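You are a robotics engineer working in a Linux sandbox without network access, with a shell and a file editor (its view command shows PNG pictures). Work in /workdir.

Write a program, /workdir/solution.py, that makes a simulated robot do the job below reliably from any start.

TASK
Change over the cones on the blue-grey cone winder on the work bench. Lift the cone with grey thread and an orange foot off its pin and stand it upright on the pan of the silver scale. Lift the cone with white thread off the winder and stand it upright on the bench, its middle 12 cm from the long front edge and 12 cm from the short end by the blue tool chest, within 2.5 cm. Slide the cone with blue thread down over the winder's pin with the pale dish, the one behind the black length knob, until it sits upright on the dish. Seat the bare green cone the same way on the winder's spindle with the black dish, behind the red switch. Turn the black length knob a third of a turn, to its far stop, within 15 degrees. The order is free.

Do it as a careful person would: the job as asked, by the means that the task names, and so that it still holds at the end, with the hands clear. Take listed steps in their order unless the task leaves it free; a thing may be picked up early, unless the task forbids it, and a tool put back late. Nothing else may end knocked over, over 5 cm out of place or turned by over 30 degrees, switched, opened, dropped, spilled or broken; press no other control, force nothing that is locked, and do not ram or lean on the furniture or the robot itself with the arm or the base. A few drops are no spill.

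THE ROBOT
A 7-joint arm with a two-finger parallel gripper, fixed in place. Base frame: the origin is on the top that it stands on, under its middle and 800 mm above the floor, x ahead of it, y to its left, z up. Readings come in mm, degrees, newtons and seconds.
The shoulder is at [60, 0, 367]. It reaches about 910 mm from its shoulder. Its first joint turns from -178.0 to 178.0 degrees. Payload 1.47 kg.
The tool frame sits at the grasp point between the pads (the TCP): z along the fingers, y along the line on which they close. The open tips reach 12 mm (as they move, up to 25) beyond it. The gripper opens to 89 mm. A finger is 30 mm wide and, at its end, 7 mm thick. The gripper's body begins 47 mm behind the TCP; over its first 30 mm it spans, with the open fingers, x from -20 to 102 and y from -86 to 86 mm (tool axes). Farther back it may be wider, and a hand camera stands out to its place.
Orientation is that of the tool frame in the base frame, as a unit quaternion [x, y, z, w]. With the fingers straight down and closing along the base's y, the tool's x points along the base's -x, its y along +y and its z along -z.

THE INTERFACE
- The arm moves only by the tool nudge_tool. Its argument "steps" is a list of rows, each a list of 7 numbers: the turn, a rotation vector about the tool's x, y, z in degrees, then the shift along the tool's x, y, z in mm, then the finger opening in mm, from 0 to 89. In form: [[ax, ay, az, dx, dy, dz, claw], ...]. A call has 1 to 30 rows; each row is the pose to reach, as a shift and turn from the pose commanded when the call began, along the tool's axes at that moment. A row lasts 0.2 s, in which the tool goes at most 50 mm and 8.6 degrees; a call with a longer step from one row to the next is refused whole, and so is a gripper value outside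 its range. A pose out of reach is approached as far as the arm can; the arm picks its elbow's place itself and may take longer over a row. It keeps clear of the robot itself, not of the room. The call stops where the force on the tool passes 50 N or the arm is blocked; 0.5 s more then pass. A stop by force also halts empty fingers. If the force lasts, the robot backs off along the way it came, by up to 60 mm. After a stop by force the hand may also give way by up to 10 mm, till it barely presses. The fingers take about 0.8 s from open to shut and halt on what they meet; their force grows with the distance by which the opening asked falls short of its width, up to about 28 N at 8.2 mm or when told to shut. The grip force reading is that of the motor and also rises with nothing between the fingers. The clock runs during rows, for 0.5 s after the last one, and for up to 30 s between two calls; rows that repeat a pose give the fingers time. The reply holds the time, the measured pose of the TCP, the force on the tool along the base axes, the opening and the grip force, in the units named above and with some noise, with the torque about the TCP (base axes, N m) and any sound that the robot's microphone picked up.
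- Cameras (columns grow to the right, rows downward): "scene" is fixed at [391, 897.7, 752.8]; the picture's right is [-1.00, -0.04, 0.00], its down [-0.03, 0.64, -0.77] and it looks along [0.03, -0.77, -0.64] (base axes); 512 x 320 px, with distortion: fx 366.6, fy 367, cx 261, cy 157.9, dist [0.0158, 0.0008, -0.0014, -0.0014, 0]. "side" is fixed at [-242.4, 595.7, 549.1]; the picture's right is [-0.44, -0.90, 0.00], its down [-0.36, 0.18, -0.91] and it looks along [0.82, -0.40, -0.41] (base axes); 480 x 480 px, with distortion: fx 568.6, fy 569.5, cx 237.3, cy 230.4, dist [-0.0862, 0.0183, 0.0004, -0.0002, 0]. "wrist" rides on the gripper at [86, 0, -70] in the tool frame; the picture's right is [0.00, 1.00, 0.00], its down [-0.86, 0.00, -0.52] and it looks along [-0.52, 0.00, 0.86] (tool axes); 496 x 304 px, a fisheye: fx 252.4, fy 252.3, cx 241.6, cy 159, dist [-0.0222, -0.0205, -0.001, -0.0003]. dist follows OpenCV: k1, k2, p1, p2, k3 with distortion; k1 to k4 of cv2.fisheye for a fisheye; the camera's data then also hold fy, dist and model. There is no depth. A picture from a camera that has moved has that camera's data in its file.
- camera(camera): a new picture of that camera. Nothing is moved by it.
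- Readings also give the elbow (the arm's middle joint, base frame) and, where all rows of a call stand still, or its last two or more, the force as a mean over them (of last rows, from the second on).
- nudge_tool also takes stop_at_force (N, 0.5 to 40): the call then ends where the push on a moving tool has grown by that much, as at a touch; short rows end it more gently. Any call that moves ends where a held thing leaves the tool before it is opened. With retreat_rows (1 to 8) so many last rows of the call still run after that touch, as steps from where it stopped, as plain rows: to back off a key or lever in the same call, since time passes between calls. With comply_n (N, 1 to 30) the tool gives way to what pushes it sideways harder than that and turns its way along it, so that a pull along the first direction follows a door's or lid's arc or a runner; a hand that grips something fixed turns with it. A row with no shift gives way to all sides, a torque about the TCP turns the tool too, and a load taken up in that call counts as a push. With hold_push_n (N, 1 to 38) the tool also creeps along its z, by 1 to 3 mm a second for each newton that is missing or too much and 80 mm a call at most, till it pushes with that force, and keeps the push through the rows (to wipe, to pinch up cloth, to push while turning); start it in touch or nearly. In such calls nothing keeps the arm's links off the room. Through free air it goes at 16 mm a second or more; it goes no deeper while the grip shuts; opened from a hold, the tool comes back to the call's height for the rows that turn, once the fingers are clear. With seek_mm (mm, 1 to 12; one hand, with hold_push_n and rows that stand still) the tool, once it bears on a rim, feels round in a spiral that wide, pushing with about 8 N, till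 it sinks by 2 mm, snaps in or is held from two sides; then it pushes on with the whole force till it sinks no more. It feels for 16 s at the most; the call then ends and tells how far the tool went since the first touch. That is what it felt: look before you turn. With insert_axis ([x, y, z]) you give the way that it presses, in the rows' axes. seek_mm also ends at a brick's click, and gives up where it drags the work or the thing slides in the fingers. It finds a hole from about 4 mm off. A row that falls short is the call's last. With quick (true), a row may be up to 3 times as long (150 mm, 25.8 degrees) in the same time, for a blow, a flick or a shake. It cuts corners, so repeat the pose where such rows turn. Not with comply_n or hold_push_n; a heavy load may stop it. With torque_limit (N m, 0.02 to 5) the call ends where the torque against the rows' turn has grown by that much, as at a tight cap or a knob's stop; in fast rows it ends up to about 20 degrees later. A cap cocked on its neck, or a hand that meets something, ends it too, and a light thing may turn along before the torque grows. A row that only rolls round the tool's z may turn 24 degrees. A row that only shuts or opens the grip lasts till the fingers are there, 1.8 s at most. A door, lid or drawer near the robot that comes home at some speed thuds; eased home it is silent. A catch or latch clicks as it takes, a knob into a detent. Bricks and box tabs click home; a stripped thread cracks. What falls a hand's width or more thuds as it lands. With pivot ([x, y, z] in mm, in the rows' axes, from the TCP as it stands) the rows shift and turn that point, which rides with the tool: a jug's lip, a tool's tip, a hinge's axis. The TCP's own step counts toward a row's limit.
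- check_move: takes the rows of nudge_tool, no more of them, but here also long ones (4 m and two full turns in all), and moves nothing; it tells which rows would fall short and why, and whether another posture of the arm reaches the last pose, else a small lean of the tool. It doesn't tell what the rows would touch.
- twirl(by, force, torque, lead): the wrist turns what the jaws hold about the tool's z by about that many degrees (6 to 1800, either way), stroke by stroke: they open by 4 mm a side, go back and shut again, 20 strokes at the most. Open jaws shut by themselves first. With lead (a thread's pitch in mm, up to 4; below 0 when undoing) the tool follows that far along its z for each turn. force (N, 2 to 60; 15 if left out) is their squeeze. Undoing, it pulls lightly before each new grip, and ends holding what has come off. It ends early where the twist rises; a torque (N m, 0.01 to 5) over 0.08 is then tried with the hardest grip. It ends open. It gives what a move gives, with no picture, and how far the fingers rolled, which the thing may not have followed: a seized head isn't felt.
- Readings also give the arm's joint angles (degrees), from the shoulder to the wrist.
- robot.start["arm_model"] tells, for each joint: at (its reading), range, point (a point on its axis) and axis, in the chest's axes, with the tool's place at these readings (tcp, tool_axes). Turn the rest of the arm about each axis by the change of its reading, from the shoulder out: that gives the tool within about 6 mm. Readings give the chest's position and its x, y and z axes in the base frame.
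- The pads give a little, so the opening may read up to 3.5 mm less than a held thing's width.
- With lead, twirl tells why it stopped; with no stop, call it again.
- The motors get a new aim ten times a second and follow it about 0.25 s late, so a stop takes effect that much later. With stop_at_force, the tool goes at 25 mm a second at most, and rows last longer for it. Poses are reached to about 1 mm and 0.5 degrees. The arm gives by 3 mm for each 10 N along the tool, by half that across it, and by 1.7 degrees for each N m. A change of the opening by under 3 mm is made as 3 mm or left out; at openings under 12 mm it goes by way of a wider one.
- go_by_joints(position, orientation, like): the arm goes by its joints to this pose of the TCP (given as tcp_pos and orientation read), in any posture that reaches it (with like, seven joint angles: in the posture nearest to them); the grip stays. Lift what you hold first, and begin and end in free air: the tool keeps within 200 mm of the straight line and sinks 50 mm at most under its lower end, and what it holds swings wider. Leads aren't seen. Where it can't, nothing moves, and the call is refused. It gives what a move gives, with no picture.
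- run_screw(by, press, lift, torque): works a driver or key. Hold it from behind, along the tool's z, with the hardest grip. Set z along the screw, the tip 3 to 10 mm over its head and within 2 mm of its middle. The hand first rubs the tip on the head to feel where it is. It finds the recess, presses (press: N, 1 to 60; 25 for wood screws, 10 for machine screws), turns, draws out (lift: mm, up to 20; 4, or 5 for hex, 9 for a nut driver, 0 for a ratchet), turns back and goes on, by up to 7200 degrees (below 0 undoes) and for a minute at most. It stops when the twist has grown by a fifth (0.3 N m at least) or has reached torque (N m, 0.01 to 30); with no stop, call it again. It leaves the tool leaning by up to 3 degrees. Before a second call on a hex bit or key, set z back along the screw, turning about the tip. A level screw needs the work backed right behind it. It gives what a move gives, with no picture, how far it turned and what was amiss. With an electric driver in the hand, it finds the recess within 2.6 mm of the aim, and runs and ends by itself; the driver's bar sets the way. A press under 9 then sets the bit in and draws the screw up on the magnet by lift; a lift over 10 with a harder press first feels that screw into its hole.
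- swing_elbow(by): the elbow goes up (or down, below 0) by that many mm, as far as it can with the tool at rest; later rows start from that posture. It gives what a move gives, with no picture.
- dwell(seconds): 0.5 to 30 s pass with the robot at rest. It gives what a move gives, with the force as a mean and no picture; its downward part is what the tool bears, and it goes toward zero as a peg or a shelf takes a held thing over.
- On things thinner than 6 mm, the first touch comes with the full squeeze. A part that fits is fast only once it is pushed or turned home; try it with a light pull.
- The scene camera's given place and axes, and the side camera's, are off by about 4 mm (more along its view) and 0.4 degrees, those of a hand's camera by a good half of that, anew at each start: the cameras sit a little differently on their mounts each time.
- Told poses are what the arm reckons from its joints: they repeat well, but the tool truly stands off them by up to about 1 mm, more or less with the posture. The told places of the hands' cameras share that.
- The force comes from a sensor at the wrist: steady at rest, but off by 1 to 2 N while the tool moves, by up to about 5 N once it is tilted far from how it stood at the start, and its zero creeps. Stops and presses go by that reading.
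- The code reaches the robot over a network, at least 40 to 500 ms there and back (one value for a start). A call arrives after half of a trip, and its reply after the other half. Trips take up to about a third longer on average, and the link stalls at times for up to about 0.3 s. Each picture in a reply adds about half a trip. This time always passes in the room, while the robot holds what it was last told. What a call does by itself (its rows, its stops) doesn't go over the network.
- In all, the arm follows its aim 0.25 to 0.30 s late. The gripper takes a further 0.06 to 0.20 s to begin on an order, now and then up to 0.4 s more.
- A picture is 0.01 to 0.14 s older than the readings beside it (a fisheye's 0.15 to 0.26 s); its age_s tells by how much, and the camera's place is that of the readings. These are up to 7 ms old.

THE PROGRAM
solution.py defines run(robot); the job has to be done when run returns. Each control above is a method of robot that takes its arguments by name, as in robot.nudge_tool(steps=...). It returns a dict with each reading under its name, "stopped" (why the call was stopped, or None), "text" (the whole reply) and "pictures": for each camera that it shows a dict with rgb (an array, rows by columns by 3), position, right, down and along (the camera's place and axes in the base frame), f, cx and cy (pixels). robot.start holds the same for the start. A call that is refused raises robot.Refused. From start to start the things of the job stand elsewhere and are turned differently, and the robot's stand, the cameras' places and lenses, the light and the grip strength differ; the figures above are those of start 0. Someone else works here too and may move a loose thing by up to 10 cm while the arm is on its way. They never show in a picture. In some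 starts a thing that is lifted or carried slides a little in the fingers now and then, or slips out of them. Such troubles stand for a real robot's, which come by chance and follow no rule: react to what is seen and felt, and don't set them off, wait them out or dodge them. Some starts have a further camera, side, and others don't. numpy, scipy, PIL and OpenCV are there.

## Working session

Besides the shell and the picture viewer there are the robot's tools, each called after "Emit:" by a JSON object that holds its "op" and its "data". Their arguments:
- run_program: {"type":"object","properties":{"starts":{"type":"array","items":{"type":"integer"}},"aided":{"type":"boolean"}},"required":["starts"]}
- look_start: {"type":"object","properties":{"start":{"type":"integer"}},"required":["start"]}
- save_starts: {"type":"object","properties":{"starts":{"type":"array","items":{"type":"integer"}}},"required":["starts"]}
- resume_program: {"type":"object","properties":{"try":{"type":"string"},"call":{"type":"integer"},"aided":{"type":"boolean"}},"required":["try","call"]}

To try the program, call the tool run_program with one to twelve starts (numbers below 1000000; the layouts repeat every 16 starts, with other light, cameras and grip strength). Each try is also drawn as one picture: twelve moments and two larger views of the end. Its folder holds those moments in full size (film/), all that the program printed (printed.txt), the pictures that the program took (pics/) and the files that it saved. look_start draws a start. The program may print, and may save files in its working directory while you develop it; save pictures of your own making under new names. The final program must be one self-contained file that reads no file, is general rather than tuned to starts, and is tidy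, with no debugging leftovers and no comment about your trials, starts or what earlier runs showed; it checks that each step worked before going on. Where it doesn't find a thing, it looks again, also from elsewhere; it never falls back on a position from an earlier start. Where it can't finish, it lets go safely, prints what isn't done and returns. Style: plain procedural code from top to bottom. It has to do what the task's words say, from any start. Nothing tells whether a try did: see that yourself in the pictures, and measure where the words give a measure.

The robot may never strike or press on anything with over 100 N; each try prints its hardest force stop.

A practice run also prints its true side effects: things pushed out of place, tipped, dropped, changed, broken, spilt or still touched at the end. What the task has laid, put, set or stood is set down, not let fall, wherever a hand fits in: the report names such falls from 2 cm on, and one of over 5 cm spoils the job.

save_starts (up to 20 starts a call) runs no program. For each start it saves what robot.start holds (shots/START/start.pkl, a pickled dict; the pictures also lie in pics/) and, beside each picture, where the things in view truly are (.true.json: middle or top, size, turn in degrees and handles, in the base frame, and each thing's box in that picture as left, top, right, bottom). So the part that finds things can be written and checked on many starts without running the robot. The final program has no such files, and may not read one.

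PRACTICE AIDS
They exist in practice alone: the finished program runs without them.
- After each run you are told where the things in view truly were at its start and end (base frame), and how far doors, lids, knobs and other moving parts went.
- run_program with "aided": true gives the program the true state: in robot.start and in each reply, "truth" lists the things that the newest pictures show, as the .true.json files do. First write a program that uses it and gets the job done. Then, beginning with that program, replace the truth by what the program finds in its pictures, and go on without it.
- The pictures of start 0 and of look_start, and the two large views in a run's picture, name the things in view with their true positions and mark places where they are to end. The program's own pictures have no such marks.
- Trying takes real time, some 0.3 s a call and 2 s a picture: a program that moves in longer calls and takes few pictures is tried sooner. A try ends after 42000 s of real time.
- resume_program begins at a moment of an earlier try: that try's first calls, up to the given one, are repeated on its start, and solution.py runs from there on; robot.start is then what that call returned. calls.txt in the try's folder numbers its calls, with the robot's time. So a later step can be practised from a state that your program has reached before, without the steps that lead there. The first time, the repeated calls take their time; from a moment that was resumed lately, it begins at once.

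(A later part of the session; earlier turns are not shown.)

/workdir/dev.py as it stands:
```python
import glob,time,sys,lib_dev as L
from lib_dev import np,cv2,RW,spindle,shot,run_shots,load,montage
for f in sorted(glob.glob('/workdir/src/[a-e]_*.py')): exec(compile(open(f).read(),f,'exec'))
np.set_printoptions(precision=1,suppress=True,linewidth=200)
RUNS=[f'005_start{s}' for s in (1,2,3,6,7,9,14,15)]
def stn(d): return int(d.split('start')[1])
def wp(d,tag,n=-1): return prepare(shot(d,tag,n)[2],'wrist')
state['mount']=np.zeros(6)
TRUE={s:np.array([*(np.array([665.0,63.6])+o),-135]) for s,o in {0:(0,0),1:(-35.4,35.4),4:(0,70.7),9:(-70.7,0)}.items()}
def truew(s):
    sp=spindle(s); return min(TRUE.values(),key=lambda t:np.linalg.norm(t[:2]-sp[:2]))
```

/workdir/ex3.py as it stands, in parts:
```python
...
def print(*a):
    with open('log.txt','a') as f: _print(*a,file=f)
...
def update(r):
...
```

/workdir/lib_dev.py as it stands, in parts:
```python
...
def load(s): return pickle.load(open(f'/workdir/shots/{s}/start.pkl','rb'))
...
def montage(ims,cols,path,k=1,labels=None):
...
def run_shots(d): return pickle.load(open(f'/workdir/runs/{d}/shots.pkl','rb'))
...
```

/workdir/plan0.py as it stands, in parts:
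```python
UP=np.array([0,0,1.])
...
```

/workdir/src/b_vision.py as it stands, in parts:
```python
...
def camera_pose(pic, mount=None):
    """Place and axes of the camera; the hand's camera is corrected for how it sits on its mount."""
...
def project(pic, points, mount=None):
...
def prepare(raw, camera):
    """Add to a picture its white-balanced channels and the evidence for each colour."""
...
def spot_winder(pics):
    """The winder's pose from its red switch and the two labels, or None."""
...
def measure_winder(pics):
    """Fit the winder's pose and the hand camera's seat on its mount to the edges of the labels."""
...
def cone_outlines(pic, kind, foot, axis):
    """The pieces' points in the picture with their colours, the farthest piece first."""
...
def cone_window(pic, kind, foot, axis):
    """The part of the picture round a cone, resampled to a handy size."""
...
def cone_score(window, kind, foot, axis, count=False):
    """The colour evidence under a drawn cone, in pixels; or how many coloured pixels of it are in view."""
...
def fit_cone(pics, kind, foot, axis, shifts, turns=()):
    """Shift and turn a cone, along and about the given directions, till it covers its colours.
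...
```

```bash
cd /workdir && python3 -c "
from lib_dev import *
sh=run_shots('005_start1')
print([ (x[0],x[1]) for x in sh])
import json
print(json.dumps(sh[3][5],indent=0)[:3000])
print({k:(v if k!='rgb' else v.shape) for k,v in sh[3][2].items()})
st=load(1); print(st.keys())
print(st['text'] if 'text' in st else '')
"; ls runs/005_start1; ls runs
```

```text
[('over1', 'wrist'), ('over2', 'wrist'), ('over3', 'wrist'), ('pre grey', 'wrist'), ('at grey', 'wrist'), ('lift0 grey', 'wrist'), ('lift grey', 'wrist'), ('above grey', 'wrist'), ('put grey', 'wrist'), ('pre green', 'wrist'), ('at green', 'wrist'), ('lift0 green', 'wrist'), ('over spindle', 'wrist'), ('above green', 'wrist'), ('put green', 'wrist'), ('hover white', 'wrist'), ('pre white', 'wrist'), ('at white', 'wrist'), ('lift0 white', 'wrist'), ('lift white', 'wrist'), ('over goal', 'wrist'), ('above white', 'wrist'), ('put white', 'wrist'), ('knob', 'wrist'), ('knob held', 'wrist'), ('knob done', 'wrist'), ('hover blue', 'wrist'), ('pre blue', 'wrist'), ('at blue', 'wrist'), ('lift0 blue', 'wrist'), ('before pin', 'wrist'), ('on pin', 'wrist'), ('above blue', 'wrist'), ('put blue', 'wrist'), ('end', 'scene')]
[
{
"name": "wound bobbin cone",
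"centre": [
629.0,
99.0,
169.0
],
"size": [
94.0,
94.0,
168.0
],
"yaw": -135.0,
"tilt": 0,
"foot_top_z": [
85.0,
253.0
]
},
{
"name": "bench scale pan",
"top": [
296.0,
157.0,
18.0
],
"size": [
146.0,
140.0
],
"yaw": -135.0
},
{
"name": "thread cone",
"centre": [
749.0,
219.0,
163.0
],
"size": [
94.0,
94.0,
168.0
],
"yaw": -135.0,
"tilt": 0,
"foot_top_z": [
79.0,
247.0
]
},
{
"name": "thread cone",
"centre": [
457.0,
409.0,
84.0
],
"size": [
94.0,
94.0,
168.0
],
"yaw": 50.0,
"tilt": 0,
"foot_top_z": [
0.0,
168.0
]
},
{
"name": "winder supply pin",
"top": [
749.0,
219.0,
79.0
],
"size": [
104.0,
104.0
],
"yaw": -135.0
},
{
"name": "empty cone",
"centre": [
304.0,
375.0,
84.0
],
"size": [
94.0,
94.0,
168.0
],
"yaw": -135.0,
"tilt": 0,
"foot_top_z": [
0.0,
168.0
]
},
{
"name": "winder spindle seat",
"top": [
629.0,
99.0,
85.0
],
"size": [
104.0,
104.0
],
"yaw": -135.0
},
{
"name": "winder length dial",
"centre": [
675.0,
315.0,
88.0
],
"handles": [
[
675.0,
315.0,
94.0
]
],
"moves": "turns",
"axis": [
0.0,
0.0,
-1.0
],
"pivot": [
675.0,
315.0,
75.0
],
"now": 0.0,
"shut_open": [
0.0,
120.0
]
},
{
"name": "winder spindle",
"centre": [
629.0,
99.0,
98.0
],
"moves": "turns",
"axis": [
0.0,
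0.0,
1.0
],
"pivot": [
629.0,
99.0,
75.0
],
"now": 0.0,
"shut_open": [
0.0,
360.0
]
},
{
"name": "winder switch",
"centre": [
527.0,
166.0,
88.0
],
"handles": [
[
527.0,
166.0,
94.0
]
],
"moves": "turns",
"axis": [
0.0,
0.0,
-1.0
],
"pivot": [
527.0,
166.0,
75.0
],
"now": 0.0,
"shut_open": [
0.0,
60.0
]
},
{
"name": "cone winder cord",
"centre": [
609.0,
-77.0,
9.0
],
"corners": [
[
598.0,
-168.0,
28.0
],
[
593.0,
28.0,
30.0
],
[
584.0,
20.0,
22.0
],
[
588.0,
-166.0,
10.0
]
],
"top_z": 40.0
},
{
"name": "winder plug",
"centre": [
600.0,
-175.0,
70.0
],
"size": [
36.0,
40.0,
43.0
],
"yaw": -135.0,
"tilt": 90,
"foot_top_z": [
50.0,
90.0
]
},
{
"name": "gauge plunger",
"centre": [
290.0,
-78.0,
183.0
],
"handles": [
[
290.0,
-78.0,
256.0
]
],
"moves": "slides",
"axis": [
0.0,
0.0,
1.0
],
"now": 49.8,
"shut_open": [
0.0,
50.0
]
},
{
"name": "bench power switch",
"centre": [
545.0,
-276.0,
144.0
],
"handles": [
[
545.0,
-276.0,
149.0
]
],
"moves": "turns",
"axis": [
0.0,
0.0,
-1.0
],
"pivot": [
545.0,
-276.0,
130.0
],
"now": 90.0,
"shut_open": [
0.0,
90.0
]
},
{
"name": "cross screwdriver",
"centre": [
742.0,
389.0,
15.0
],
"size": [
204.0,
34.0,
31.0
],
"yaw": -45.0,
"tilt": 0,
"foot_top_z": [
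0.0,
31.0
],
"handles": [
[
702.0,
429.0,
15.0
]
]
}
]
{'position': array([547. , 123. , 363.7]), 'right': array([ 0.2591,  0.9658, -0.001 ]), 'down': array([ 0.8283, -0.2217,  0.5146]), 'along': array([ 0.4969, -0.1342, -0.8574]), 'f': 252.4, 'cx': 241.6, 'cy': 159.0, 'fy': 252.3, 'dist': array([-0.0222, -0.0205, -0.001 , -0.0003]), 'model': 'fisheye', 'age_s': 0.254, 'rgb': (304, 496, 3)}
dict_keys(['stopped', 'text', 'time_s', 'tcp_pos', 'orientation', 'force', 'ft_torque', 'gripper_width', 'finger_force', 'joint angles', 'elbow', 'chest position', 'chest axes', 'pictures', 'arm_model'])
time_s: 0.0
tcp_pos: [390.3, -33.4, 409.0]
orientation: [0.0, 1.0, 0.0, -0.001]
force: [0.0, 0.0, 0.0]
ft_torque: [0.0, 0.0, 0.0]
gripper_width: 88.8
finger_force: 0.0
joint angles: [50.3, -41.4, -40.2, 129.0, -25.3, 85.5, -160.0]
elbow: [-18.0, -148.0, 613.1]
chest position: [-0.0, 0.1, 367.0]
chest axes: [[1.0, 0.0002, 0.0], [-0.0002, 1.0, 0.0], [0.0, 0.0, 1.0]]
calls.txt
film
film.png
log.txt
pics
printed.txt
shots.pkl
solution.py
002_start7
003_start7
004_start0
004_start4
005_start1
005_start14
005_start15
005_start2
005_start3
005_start6
005_start7
005_start9
```

```bash
cd /workdir && python3 -c "
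from lib_dev import *
sh=run_shots('005_start1')
montage([x[2]['rgb'] for x in sh[:20]],4,'pics/m.png',0.8,[x[0] for x in sh[:20]])
montage([x[2]['rgb'] for x in sh[20:]],4,'pics/m2.png',0.8,[x[0] for x in sh[20:]])
"
```

```text
(no output)
```

View /workdir/pics/m.png

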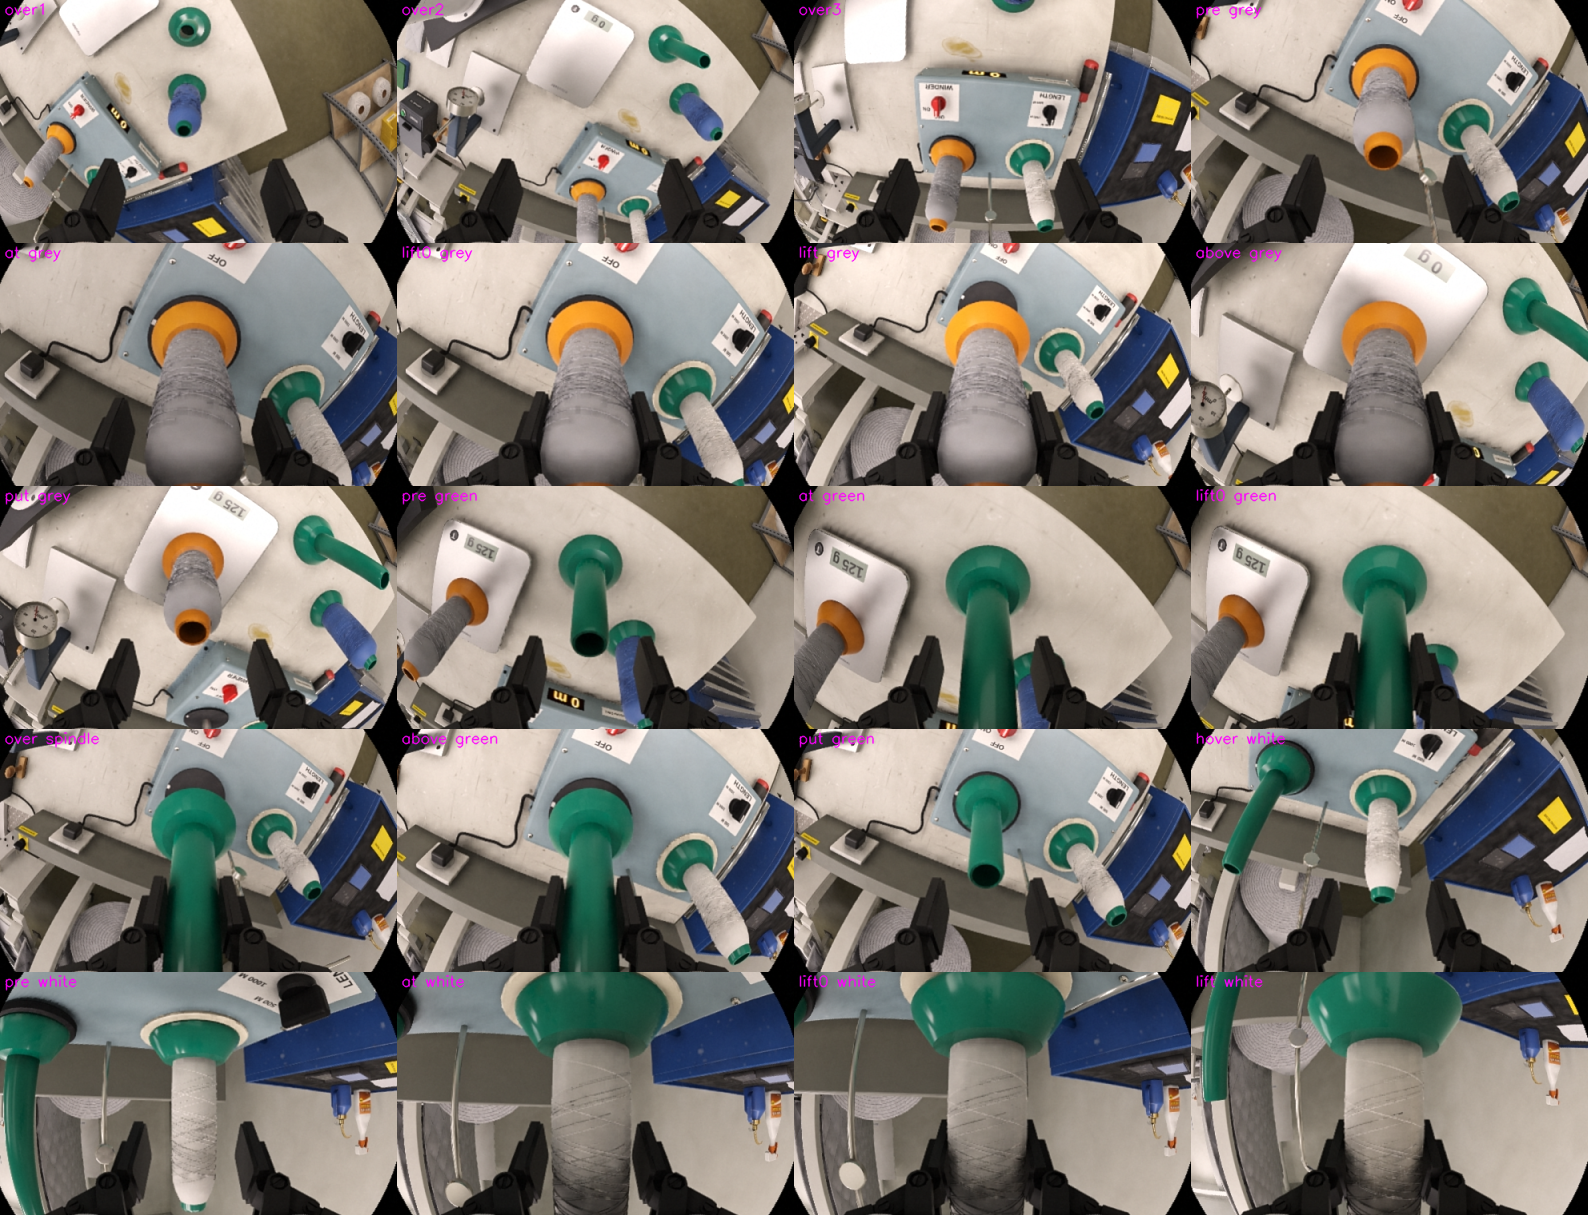

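View /workdir/pics/m2.png

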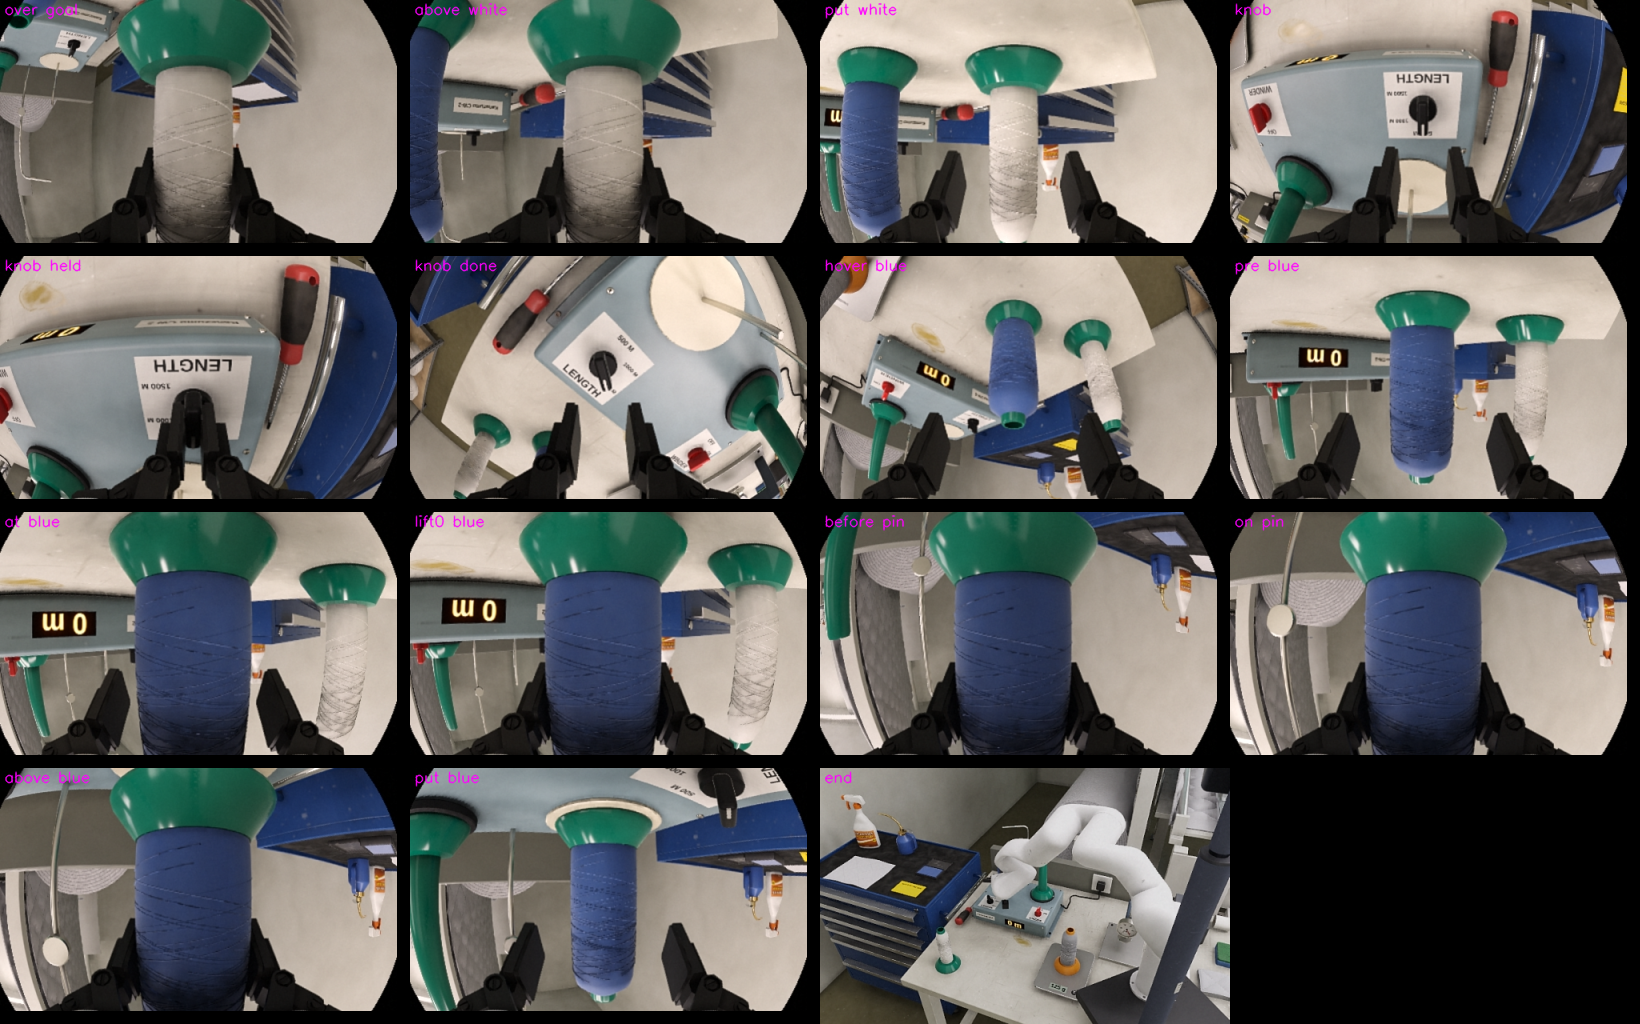

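```bash
cd /workdir && cat > t2.py <<'E'
exec(open('dev.py').read())
import pickle,os
def calib(d):
    f=f'runs/{d}/calib.pkl'
    if os.path.exists(f): state.update(pickle.load(open(f,'rb'))); return
    state['mount']=np.zeros(6)
    pics=[wp(d,k) for k in ('over1','over2','over3')]
    state['winder']=spot_winder(pics[2:]); measure_winder(pics)
    pickle.dump({k:state[k] for k in('mount','winder')},open(f,'wb'))
def true_cones(d):
    """per shot: kind->(centre,tilt)"""
    out=[];last={}
    for tag,cam,p,tp,o,T in run_shots(d):
        T=T['things'] if isinstance(T,dict) else T
        cur={}
        th=[t for t in T if t['name']=='thread cone']
        for t in T:
            k={'wound bobbin cone':'grey','empty cone':'green'}.get(t['name'])
            if k: cur[k]=(np.array(t['centre']),t['tilt'])
        for t in th:
            c=np.array(t['centre']); uv=L.project(p,c)[0].round().astype(int)
            h,w=p['rgb'].shape[:2]
            if 'white' in last and 'blue' in last:
                job='white' if 'white' in tag or 'goal' in tag else 'blue' if 'blue' in tag or 'pin' in tag else None
                dist={k:np.linalg.norm(last[k][0]-c) for k in('white','blue')}
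                k=min(dist,key=dist.get)
                if job and np.linalg.norm(c-tp)<30: k=job
            else: k='white' if c[2]>120 else 'blue'
            cur[k]=(c,t['tilt'])
        last.update(cur); out.append(cur)
    return out
def draw(pic,kind,foot,axis,col=(255,255,0)):
    im=pic.setdefault('draw',pic['rgb'].copy())
    for uv,c in cone_outlines(pic,kind,foot,axis):
        cv2.polylines(im,[cv2.convexHull(np.round(uv*16).astype(np.int32))],True,col,1,cv2.LINE_AA,4)
    return im
XY=[(1,0,0),(0,1,0)]
if __name__=='__main__':
  rng=np.random.default_rng(0)
  for d in RUNS:
    calib(d); tc=true_cones(d); sh=run_shots(d); line=[]
    for x,c in zip(sh,tc):
        tag=x[0]
        if not(tag.split()[0] in('pre','hover','put') or tag in('over1','over3')): continue
        pic=prepare(x[2],x[1])
        for kind in ([tag.split()[1]] if ' ' in tag else ['blue','green'] if tag=='over1' else ['grey','white']):
            if kind not in c: continue
            foot=c[kind][0]-[0,0,84]; t=time.time()
            f,a,s=fit_cone([pic],kind,foot+[*rng.normal(0,6,2),0],UP,XY)
            line.append(f"{tag}{'' if ' ' in tag else ' '+kind} {(f-foot)[0]:.1f},{(f-foot)[1]:.1f} s{s:.2f} t{c[kind][1]}")
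    print(d,'%.2f'%(time.time()-t),' | '.join(line))
E
python3 t2.py
```

```text
005_start1 0.02 over1 blue 2.6,-0.1 s0.80 t0 | over1 green 1.3,-0.2 s0.74 t0 | over3 grey 0.5,0.6 s0.77 t0 | over3 white 2.2,-0.2 s0.67 t0 | pre grey 2.7,0.1 s0.84 t0 | put grey 2.1,0.5 s0.78 t0 | pre green 2.8,-0.2 s0.92 t0 | put green 2.1,0.1 s0.97 t0 | hover white 3.0,-0.5 s0.69 t0 | pre white 5.3,-0.7 s0.75 t0 | put white 5.9,0.7 s0.73 t0 | hover blue 2.3,-0.2 s0.87 t0 | pre blue -1.0,0.6 s0.86 t0 | put blue -0.1,1.0 s0.86 t0
005_start2 0.03 over1 blue 2.3,-1.6 s0.79 t0 | over1 green -0.0,-2.0 s0.67 t0 | over3 grey -1.1,-1.4 s0.76 t0 | over3 white 1.0,-2.4 s0.64 t0 | pre grey 2.0,-2.2 s0.82 t0 | put grey 1.6,-2.2 s0.75 t0 | pre green 2.1,-1.7 s0.91 t0 | put green 1.2,-1.9 s0.97 t0 | hover white 2.0,-2.7 s0.66 t0 | pre white 4.6,-3.2 s0.76 t0 | put white 2.2,-2.4 s0.79 t0 | hover blue 1.2,-2.0 s0.86 t0 | pre blue -1.2,-1.7 s0.86 t0 | put blue -1.6,-0.8 s0.86 t0
005_start3 0.02 over1 blue 3.9,-2.1 s0.84 t0 | over1 green 2.4,-1.5 s0.75 t0 | over3 grey 0.1,-3.1 s0.76 t0 | over3 white 3.1,-3.8 s0.72 t0 | pre grey 2.0,-2.7 s0.82 t0 | put grey 2.1,-1.8 s0.79 t0 | pre green 2.5,-2.5 s0.93 t0 | put green 0.7,-1.7 s0.98 t0 | hover white 1.8,-4.5 s0.72 t0 | pre white 1.7,-2.3 s0.75 t0 | put white 4.8,-0.3 s0.78 t0 | hover blue 2.8,-2.0 s0.88 t0 | hover blue 2.1,-2.4 s0.88 t0 | pre blue -0.7,-1.2 s0.86 t0 | put blue 0.8,-1.3 s0.87 t0
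005_start6 0.03 over1 blue 2.2,-0.4 s0.75 t0 | over1 green 0.6,-0.8 s0.67 t0 | over3 grey -0.3,-1.0 s0.75 t0 | over3 white 1.8,-1.8 s0.62 t0 | pre grey 2.7,-1.7 s0.80 t0 | put grey 3.6,-1.7 s0.74 t0 | pre green 3.3,-0.6 s0.89 t0 | put green 2.3,-0.8 s0.98 t0 | hover white 1.9,-1.6 s0.65 t0 | pre white 5.0,-2.5 s0.74 t0 | put white 4.6,-2.1 s0.73 t0 | hover blue 2.2,-0.4 s0.85 t0 | pre blue -1.5,-0.5 s0.84 t0 | put blue -1.3,-0.2 s0.84 t0
005_start7 0.03 over1 blue 1.7,-1.5 s0.80 t0 | over1 green 1.5,-2.1 s0.80 t0 | over3 grey 0.6,-1.9 s0.76 t0 | over3 white 1.1,2.3 s0.67 t4 | pre grey 2.6,-1.8 s0.81 t0 | put grey 2.7,-1.2 s0.75 t0 | pre green -0.3,-48.6 s0.91 t0 | pre green 2.4,-1.2 s0.85 t0 | pre green 2.2,-1.5 s0.91 t0 | put green 2.7,-1.3 s0.98 t0 | hover white 2.5,2.2 s0.68 t4 | pre white 0.7,5.0 s0.73 t4 | put white 6.2,-0.5 s0.75 t0 | hover blue 0.3,-0.2 s0.87 t0 | pre blue -4.3,-0.5 s0.84 t0 | put blue -0.9,-0.9 s0.86 t0
005_start9 0.03 over1 blue -0.1,-1.8 s0.79 t0 | over1 green -1.4,-3.7 s0.73 t0 | over3 grey 0.3,-0.6 s0.77 t0 | over3 white 1.7,-0.4 s0.67 t0 | pre grey 0.1,-2.5 s0.84 t0 | put grey 0.4,-2.4 s0.76 t0 | pre green 32.1,-41.1 s0.86 t0 | pre green -0.4,-1.5 s0.87 t0 | pre green 0.0,-1.3 s0.89 t0 | put green -1.5,-1.5 s0.97 t0 | hover white -1.0,-2.5 s0.70 t0 | pre white -0.1,-1.8 s0.73 t0 | put white -0.3,-2.2 s0.71 t0 | hover blue -1.4,-0.8 s0.87 t0 | pre blue -2.8,-1.1 s0.86 t0 | put blue -0.4,-1.6 s0.86 t0
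005_start14 0.03 over1 blue 2.9,-0.5 s0.82 t0 | over1 green 0.8,-1.0 s0.81 t0 | over3 grey 0.8,-0.5 s0.76 t0 | over3 white 0.9,2.5 s0.66 t4 | pre grey 3.7,-0.1 s0.81 t0 | put grey 2.5,-0.0 s0.77 t0 | pre green 3.0,-0.8 s0.92 t0 | put green 2.4,-0.4 s0.98 t0 | hover white 1.9,2.9 s0.68 t4 | pre white 2.1,3.6 s0.75 t4 | put white 5.4,0.2 s0.79 t0 | hover blue 2.1,-0.2 s0.87 t0 | pre blue 0.6,-0.3 s0.87 t0 | put blue 0.9,0.0 s0.87 t0
005_start15 0.04 over1 blue 3.7,-0.8 s0.80 t0 | over1 green 2.2,0.2 s0.70 t0 | over3 grey 0.0,0.3 s0.74 t0 | over3 white 2.6,1.5 s0.69 t4 | pre grey 2.2,0.4 s0.83 t0 | put grey 1.4,-1.1 s0.73 t0 | pre green 3.9,0.7 s0.93 t0 | put green 2.4,0.4 s0.97 t0 | hover white 5.8,3.3 s0.66 t4 | pre white 1.0,4.7 s0.72 t4 | put white 3.0,-0.7 s0.69 t0 | hover blue 3.1,-0.8 s0.86 t0 | pre blue -2.0,0.6 s0.85 t0 | hover blue 1.2,1.2 s0.86 t0 | pre blue 0.9,2.2 s0.86 t0 | put blue -0.6,1.0 s0.86 t0
```

```bash
cd /workdir && cat > t3.py <<'E'
__name__='x'
exec(open('t2.py').read())
d=sys.argv[1]; calib(d); ims=[];lab=[]
for tag,kind in [('pre white','white'),('pre blue','blue'),('pre green','green'),('pre grey','grey'),('at white','white'),('at blue','blue')]:
    i=max(n for n,x in enumerate(run_shots(d)) if x[0]==tag); c=true_cones(d)[i]; pic=wp(d,tag)
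    f,a,s=fit_cone([pic],kind,c[kind][0]-[0,0,84],UP,XY)
    k=3; im=cv2.resize(pic['rgb'],None,fx=k,fy=k,interpolation=cv2.INTER_CUBIC)
    for uv,col in cone_outlines(pic,kind,f,a):
        cv2.polylines(im,[cv2.convexHull(np.round(((uv+.5)*k-.5)*16).astype(np.int32))],True,(255,255,0),1,cv2.LINE_AA,4)
    ims.append(im[:,140*k:350*k]); lab.append(tag)
montage(ims,3,'pics/m.png',1,lab)
E
python3 t3.py 005_start1
```

```text
(no output)
```

View /workdir/pics/m.png

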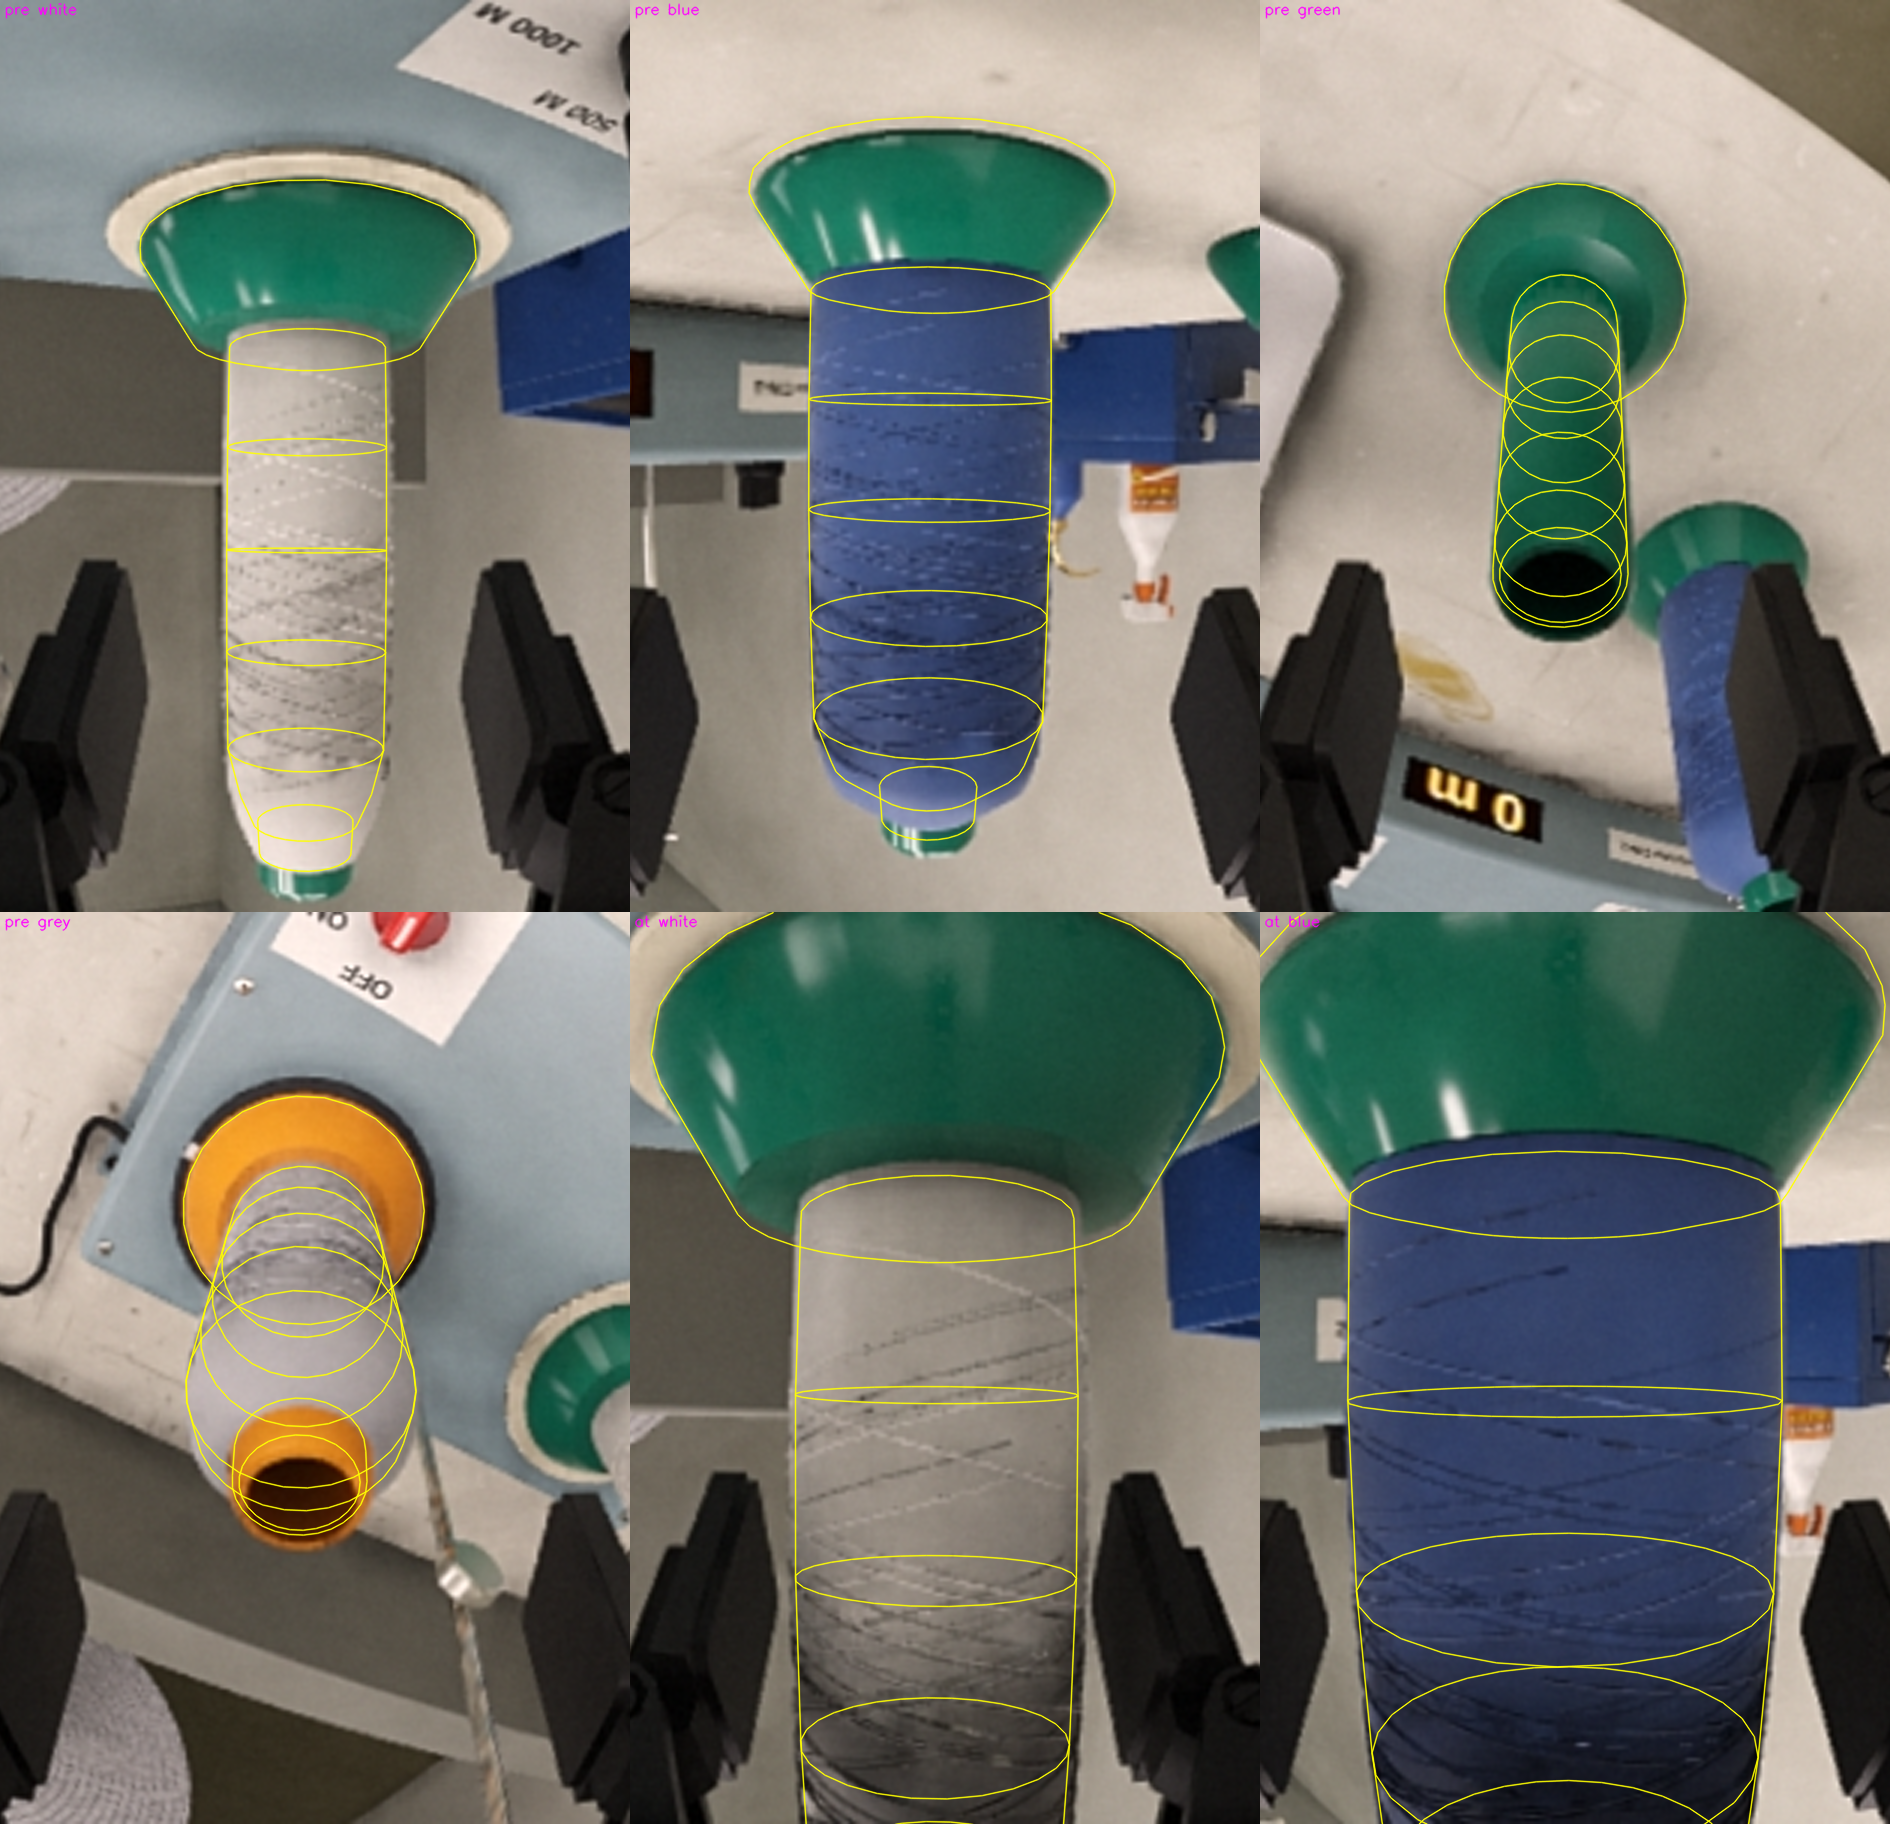

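```bash
cd /workdir && cat > t4.py <<'E'
__name__='x'
exec(open('t2.py').read())
P=dict(r0=46,h0=3,r1=31,h1=27,h2=30,H=170,rt=13,rb=19.8,hole=11.5,
  grey_r=26,grey_r2=26,grey_h=28,grey_s=140,grey_m=.86,grey_hm=151,grey_t=160,
  white_r=21,white_r2=21,white_h=28,white_s=140,white_m=.86,white_hm=151,white_t=160,
  blue_r=30,blue_r2=30,blue_h=28,blue_s=140,blue_m=.86,blue_hm=151,blue_t=160,z0=0)
def cone_sections(kind):
    foot,body=COLOURS[kind]; H=P['H']; tube=lambda h: P['rb']+(P['rt']-P['rb'])*(h-28)/(H-28)
    F=[(P['z0'],P['r0']),(P['h0'],P['r0']),(P['h1'],P['r1']),(P['h2'],19)]
    if kind=='green': rings=[(h,tube(h)) for h in (28,55,82,109,136,148,158)]
    else:
        g=lambda n:P[kind+'_'+n]
        rings=[(h,r) for h,r in zip(np.linspace(g('h'),g('s'),5),np.linspace(g('r'),g('r2'),5))]+[(g('hm'),g('m')*g('r2')),(g('t'),tube(g('t'))+1)]
    t=rings[-1][0]
    return [(F,foot)]+[(rings[i:i+2],body) for i in range(4)]+[(rings[4:],body),([(t,tube(t)),(H,P['rt'])],foot)]
data=[]
for d in RUNS:
    state['mount']=np.zeros(6); state['winder']=truew(stn(d))
    measure_winder([wp(d,k) for k in ('over1','over2','over3','knob','knob done')])
    off=np.r_[state['winder'][:2]-truew(stn(d))[:2],0]; print(d,off,state['mount'])
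    for x,c in zip(run_shots(d),true_cones(d)):
        tag=x[0]
        if not(tag.split()[0] in('pre','hover','put','at')): continue
        kind=tag.split()[1]
        if kind not in c or c[kind][1]>0: continue
        pic=prepare(x[2],x[1]); e,a=camera_pose(pic); pic.update(position=e,right=a[0],down=a[1],along=a[2],on_hand=False)
        foot=c[kind][0]-[0,0,84]+off
        f,_,s=fit_cone([pic],kind,foot,UP,XY)
        if np.linalg.norm(f-foot)>8: continue
        w=cone_window(pic,kind,foot,UP); small={k:pic[k] for k in('position','right','down','along','on_hand','f','fy','cx','cy','dist','model')}
        w=(small,*w[1:]); data.append([w,kind,foot,cone_score(w,kind,foot,UP,True),tag,foot.copy()])
print(len(data))
def total(k=None): return sum(cone_score(w,kind,foot,UP)/np.sqrt(n) for w,kind,foot,n,*_ in data if k is None or k==kind)
for it in range(7):
    step=[2,1,1,.5,.5,.3,.3][it]
    for n in P:
        if n=='hole': continue
        k=n.split('_')[0] if '_' in n else None; s=step*(.03 if n.endswith('_m') else 1)
        best=total(k)
        for sg in(1,-1):
            while True:
                P[n]+=sg*s; v=total(k)
                if v>best: best=v
                else: P[n]-=sg*s; break
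    CONE_HEIGHT=P['H']
    if it>=2:
      for D in data:
        w,kind,foot,n,tag,f0=D
        r=minimize(lambda x:-cone_score(w,kind,f0+x,UP)/np.sqrt(n)+.3*x@x,foot-f0,method='Nelder-Mead',options={'initial_simplex':foot-f0+np.vstack([np.zeros(3),np.eye(3)]),'maxfev':40}); D[2]=f0+r.x
    print(it,round(total()),{k:round(float(v),2) for k,v in P.items()},flush=True)
for t in sorted({D[4] for D in data}): 
    e=np.array([D[2]-D[5] for D in data if D[4]==t]); print(t,e.mean(0),e.std(0))
E
time python3 t4.py
```

```text
005_start1 [0.5 0.9 0. ] [ 0.3  0.4 -3.2 -0.1 -0.   0.1]
005_start2 [-0.7 -1.1  0. ] [ 2.8  0.3  4.9 -0.2 -0.4  0.2]
005_start3 [ 1.3 -0.6  0. ] [ 1.6 -1.2  1.9 -0.2 -0.   0.2]
005_start6 [0.7 0.1 0. ] [-0.4 -1.2 -5.3  0.3 -0.   0.1]
005_start7 [ 0.9 -1.2  0. ] [ 0.6 -1.3 -4.   0.1 -0.1 -0.1]
005_start9 [ 0.9 -0.7  0. ] [ 0.5  1.4  2.4 -0.2  0.   0.4]
005_start14 [0.7 0.4 0. ] [-0.2 -2.   0.2  0.1 -0.1 -0.1]
005_start15 [0.7 0.8 0. ] [ 2.7  0.4 -5.  -0.  -0.  -0.2]
108
0 9687 {'r0': 46.0, 'h0': 1.0, 'r1': 29.0, 'h1': 25.0, 'h2': 28.0, 'H': 174.0, 'rt': 13.0, 'rb': 17.8, 'hole': 11.5, 'grey_r': 26.0, 'grey_r2': 26.0, 'grey_h': 30.0, 'grey_s': 142.0, 'grey_m': 0.74, 'grey_hm': 151.0, 'grey_t': 164.0, 'white_r': 23.0, 'white_r2': 3.0, 'white_h': 28.0, 'white_s': 142.0, 'white_m': 0.86, 'white_hm': 151.0, 'white_t': 164.0, 'blue_r': 32.0, 'blue_r2': 30.0, 'blue_h': 26.0, 'blue_s': 144.0, 'blue_m': 0.98, 'blue_hm': 153.0, 'blue_t': 164.0, 'z0': 2.0}
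1 9746 {'r0': 46.0, 'h0': 1.0, 'r1': 30.0, 'h1': 25.0, 'h2': 28.0, 'H': 173.0, 'rt': 13.0, 'rb': 17.8, 'hole': 11.5, 'grey_r': 26.0, 'grey_r2': 26.0, 'grey_h': 29.0, 'grey_s': 140.0, 'grey_m': 0.74, 'grey_hm': 151.0, 'grey_t': 163.0, 'white_r': 23.0, 'white_r2': 3.0, 'white_h': 27.0, 'white_s': 153.0, 'white_m': 0.86, 'white_hm': 153.0, 'white_t': 165.0, 'blue_r': 31.0, 'blue_r2': 29.0, 'blue_h': 26.0, 'blue_s': 147.0, 'blue_m': 0.95, 'blue_hm': 153.0, 'blue_t': 165.0, 'z0': 1.0}
2 9987 {'r0': 46.0, 'h0': 1.0, 'r1': 30.0, 'h1': 25.0, 'h2': 28.0, 'H': 173.0, 'rt': 13.0, 'rb': 17.8, 'hole': 11.5, 'grey_r': 26.0, 'grey_r2': 26.0, 'grey_h': 29.0, 'grey_s': 140.0, 'grey_m': 0.74, 'grey_hm': 151.0, 'grey_t': 163.0, 'white_r': 22.0, 'white_r2': 11.0, 'white_h': 27.0, 'white_s': 155.0, 'white_m': 0.86, 'white_hm': 153.0, 'white_t': 165.0, 'blue_r': 31.0, 'blue_r2': 29.0, 'blue_h': 26.0, 'blue_s': 147.0, 'blue_m': 0.95, 'blue_hm': 153.0, 'blue_t': 165.0, 'z0': 1.0}
3 9993 {'r0': 46.0, 'h0': 1.0, 'r1': 30.5, 'h1': 24.5, 'h2': 28.5, 'H': 173.5, 'rt': 13.0, 'rb': 17.8, 'hole': 11.5, 'grey_r': 26.0, 'grey_r2': 26.0, 'grey_h': 29.0, 'grey_s': 139.5, 'grey_m': 0.74, 'grey_hm': 151.0, 'grey_t': 163.0, 'white_r': 22.0, 'white_r2': 15.0, 'white_h': 27.0, 'white_s': 154.5, 'white_m': 0.86, 'white_hm': 153.0, 'white_t': 164.5, 'blue_r': 31.0, 'blue_r2': 29.0, 'blue_h': 26.0, 'blue_s': 147.5, 'blue_m': 0.95, 'blue_hm': 153.0, 'blue_t': 165.0, 'z0': 1.0}
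4 9995 {'r0': 46.0, 'h0': 1.0, 'r1': 31.0, 'h1': 24.0, 'h2': 28.5, 'H': 173.5, 'rt': 13.0, 'rb': 17.8, 'hole': 11.5, 'grey_r': 26.0, 'grey_r2': 26.0, 'grey_h': 29.0, 'grey_s': 139.5, 'grey_m': 0.74, 'grey_hm': 151.0, 'grey_t': 163.0, 'white_r': 22.0, 'white_r2': 15.0, 'white_h': 27.0, 'white_s': 154.5, 'white_m': 0.86, 'white_hm': 153.0, 'white_t': 164.5, 'blue_r': 31.0, 'blue_r2': 29.0, 'blue_h': 26.0, 'blue_s': 147.5, 'blue_m': 0.95, 'blue_hm': 153.0, 'blue_t': 165.0, 'z0': 1.0}
5 10005 {'r0': 46.0, 'h0': 1.0, 'r1': 31.3, 'h1': 24.0, 'h2': 27.9, 'H': 173.5, 'rt': 13.0, 'rb': 17.8, 'hole': 11.5, 'grey_r': 25.7, 'grey_r2': 26.6, 'grey_h': 28.4, 'grey_s': 139.8, 'grey_m': 0.74, 'grey_hm': 151.0, 'grey_t': 163.0, 'white_r': 22.0, 'white_r2': 15.0, 'white_h': 26.7, 'white_s': 154.8, 'white_m': 0.86, 'white_hm': 153.0, 'white_t': 164.5, 'blue_r': 31.0, 'blue_r2': 29.3, 'blue_h': 25.7, 'blue_s': 144.2, 'blue_m': 0.94, 'blue_hm': 153.0, 'blue_t': 165.0, 'z0': 1.0}
6 10005 {'r0': 46.0, 'h0': 1.0, 'r1': 31.3, 'h1': 24.0, 'h2': 27.9, 'H': 173.5, 'rt': 13.0, 'rb': 17.8, 'hole': 11.5, 'grey_r': 25.7, 'grey_r2': 26.6, 'grey_h': 28.4, 'grey_s': 139.8, 'grey_m': 0.74, 'grey_hm': 151.0, 'grey_t': 163.3, 'white_r': 22.0, 'white_r2': 15.0, 'white_h': 26.7, 'white_s': 154.8, 'white_m': 0.86, 'white_hm': 153.0, 'white_t': 164.5, 'blue_r': 31.0, 'blue_r2': 29.3, 'blue_h': 25.7, 'blue_s': 144.2, 'blue_m': 0.94, 'blue_hm': 153.0, 'blue_t': 165.0, 'z0': 1.0}
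at blue [ 0.7  0.5 -0.2] [0.3 0.7 0.3]
at green [ 0.1  0.3 -0.3] [0.8 0.7 0.2]
at grey [-0.5 -0.1  0.9] [0.6 0.7 0.6]
at white [ 0.3 -0.4 -0.2] [0.6 0.4 0.4]
hover blue [ 0.  -0.1  0. ] [0.6 0.6 0.4]
hover white [-0.2 -0.9  0. ] [0.8 0.6 0.6]
pre blue [ 0.4  0.1 -0. ] [0.5 0.9 0.6]
pre green [-0.   0.1 -0.4] [0.8 0.4 0.3]
pre grey [-0.3 -0.2  0.3] [0.7 0.7 0.3]
pre white [-0.  -0.3  0.1] [0.5 0.4 0.6]
put blue [ 0.5 -0.3  0.2] [0.3 0.6 0.5]
put green [-0.1  0.1  0.2] [0.7 0.5 0.3]
put grey [-0.5 -0.  -0.2] [0.6 0.6 0.2]
put white [ 0.3 -0.  -0. ] [0.4 0.7 0.6]
real	0m32.687s
user	0m35.300s
sys	0m0.601s
```

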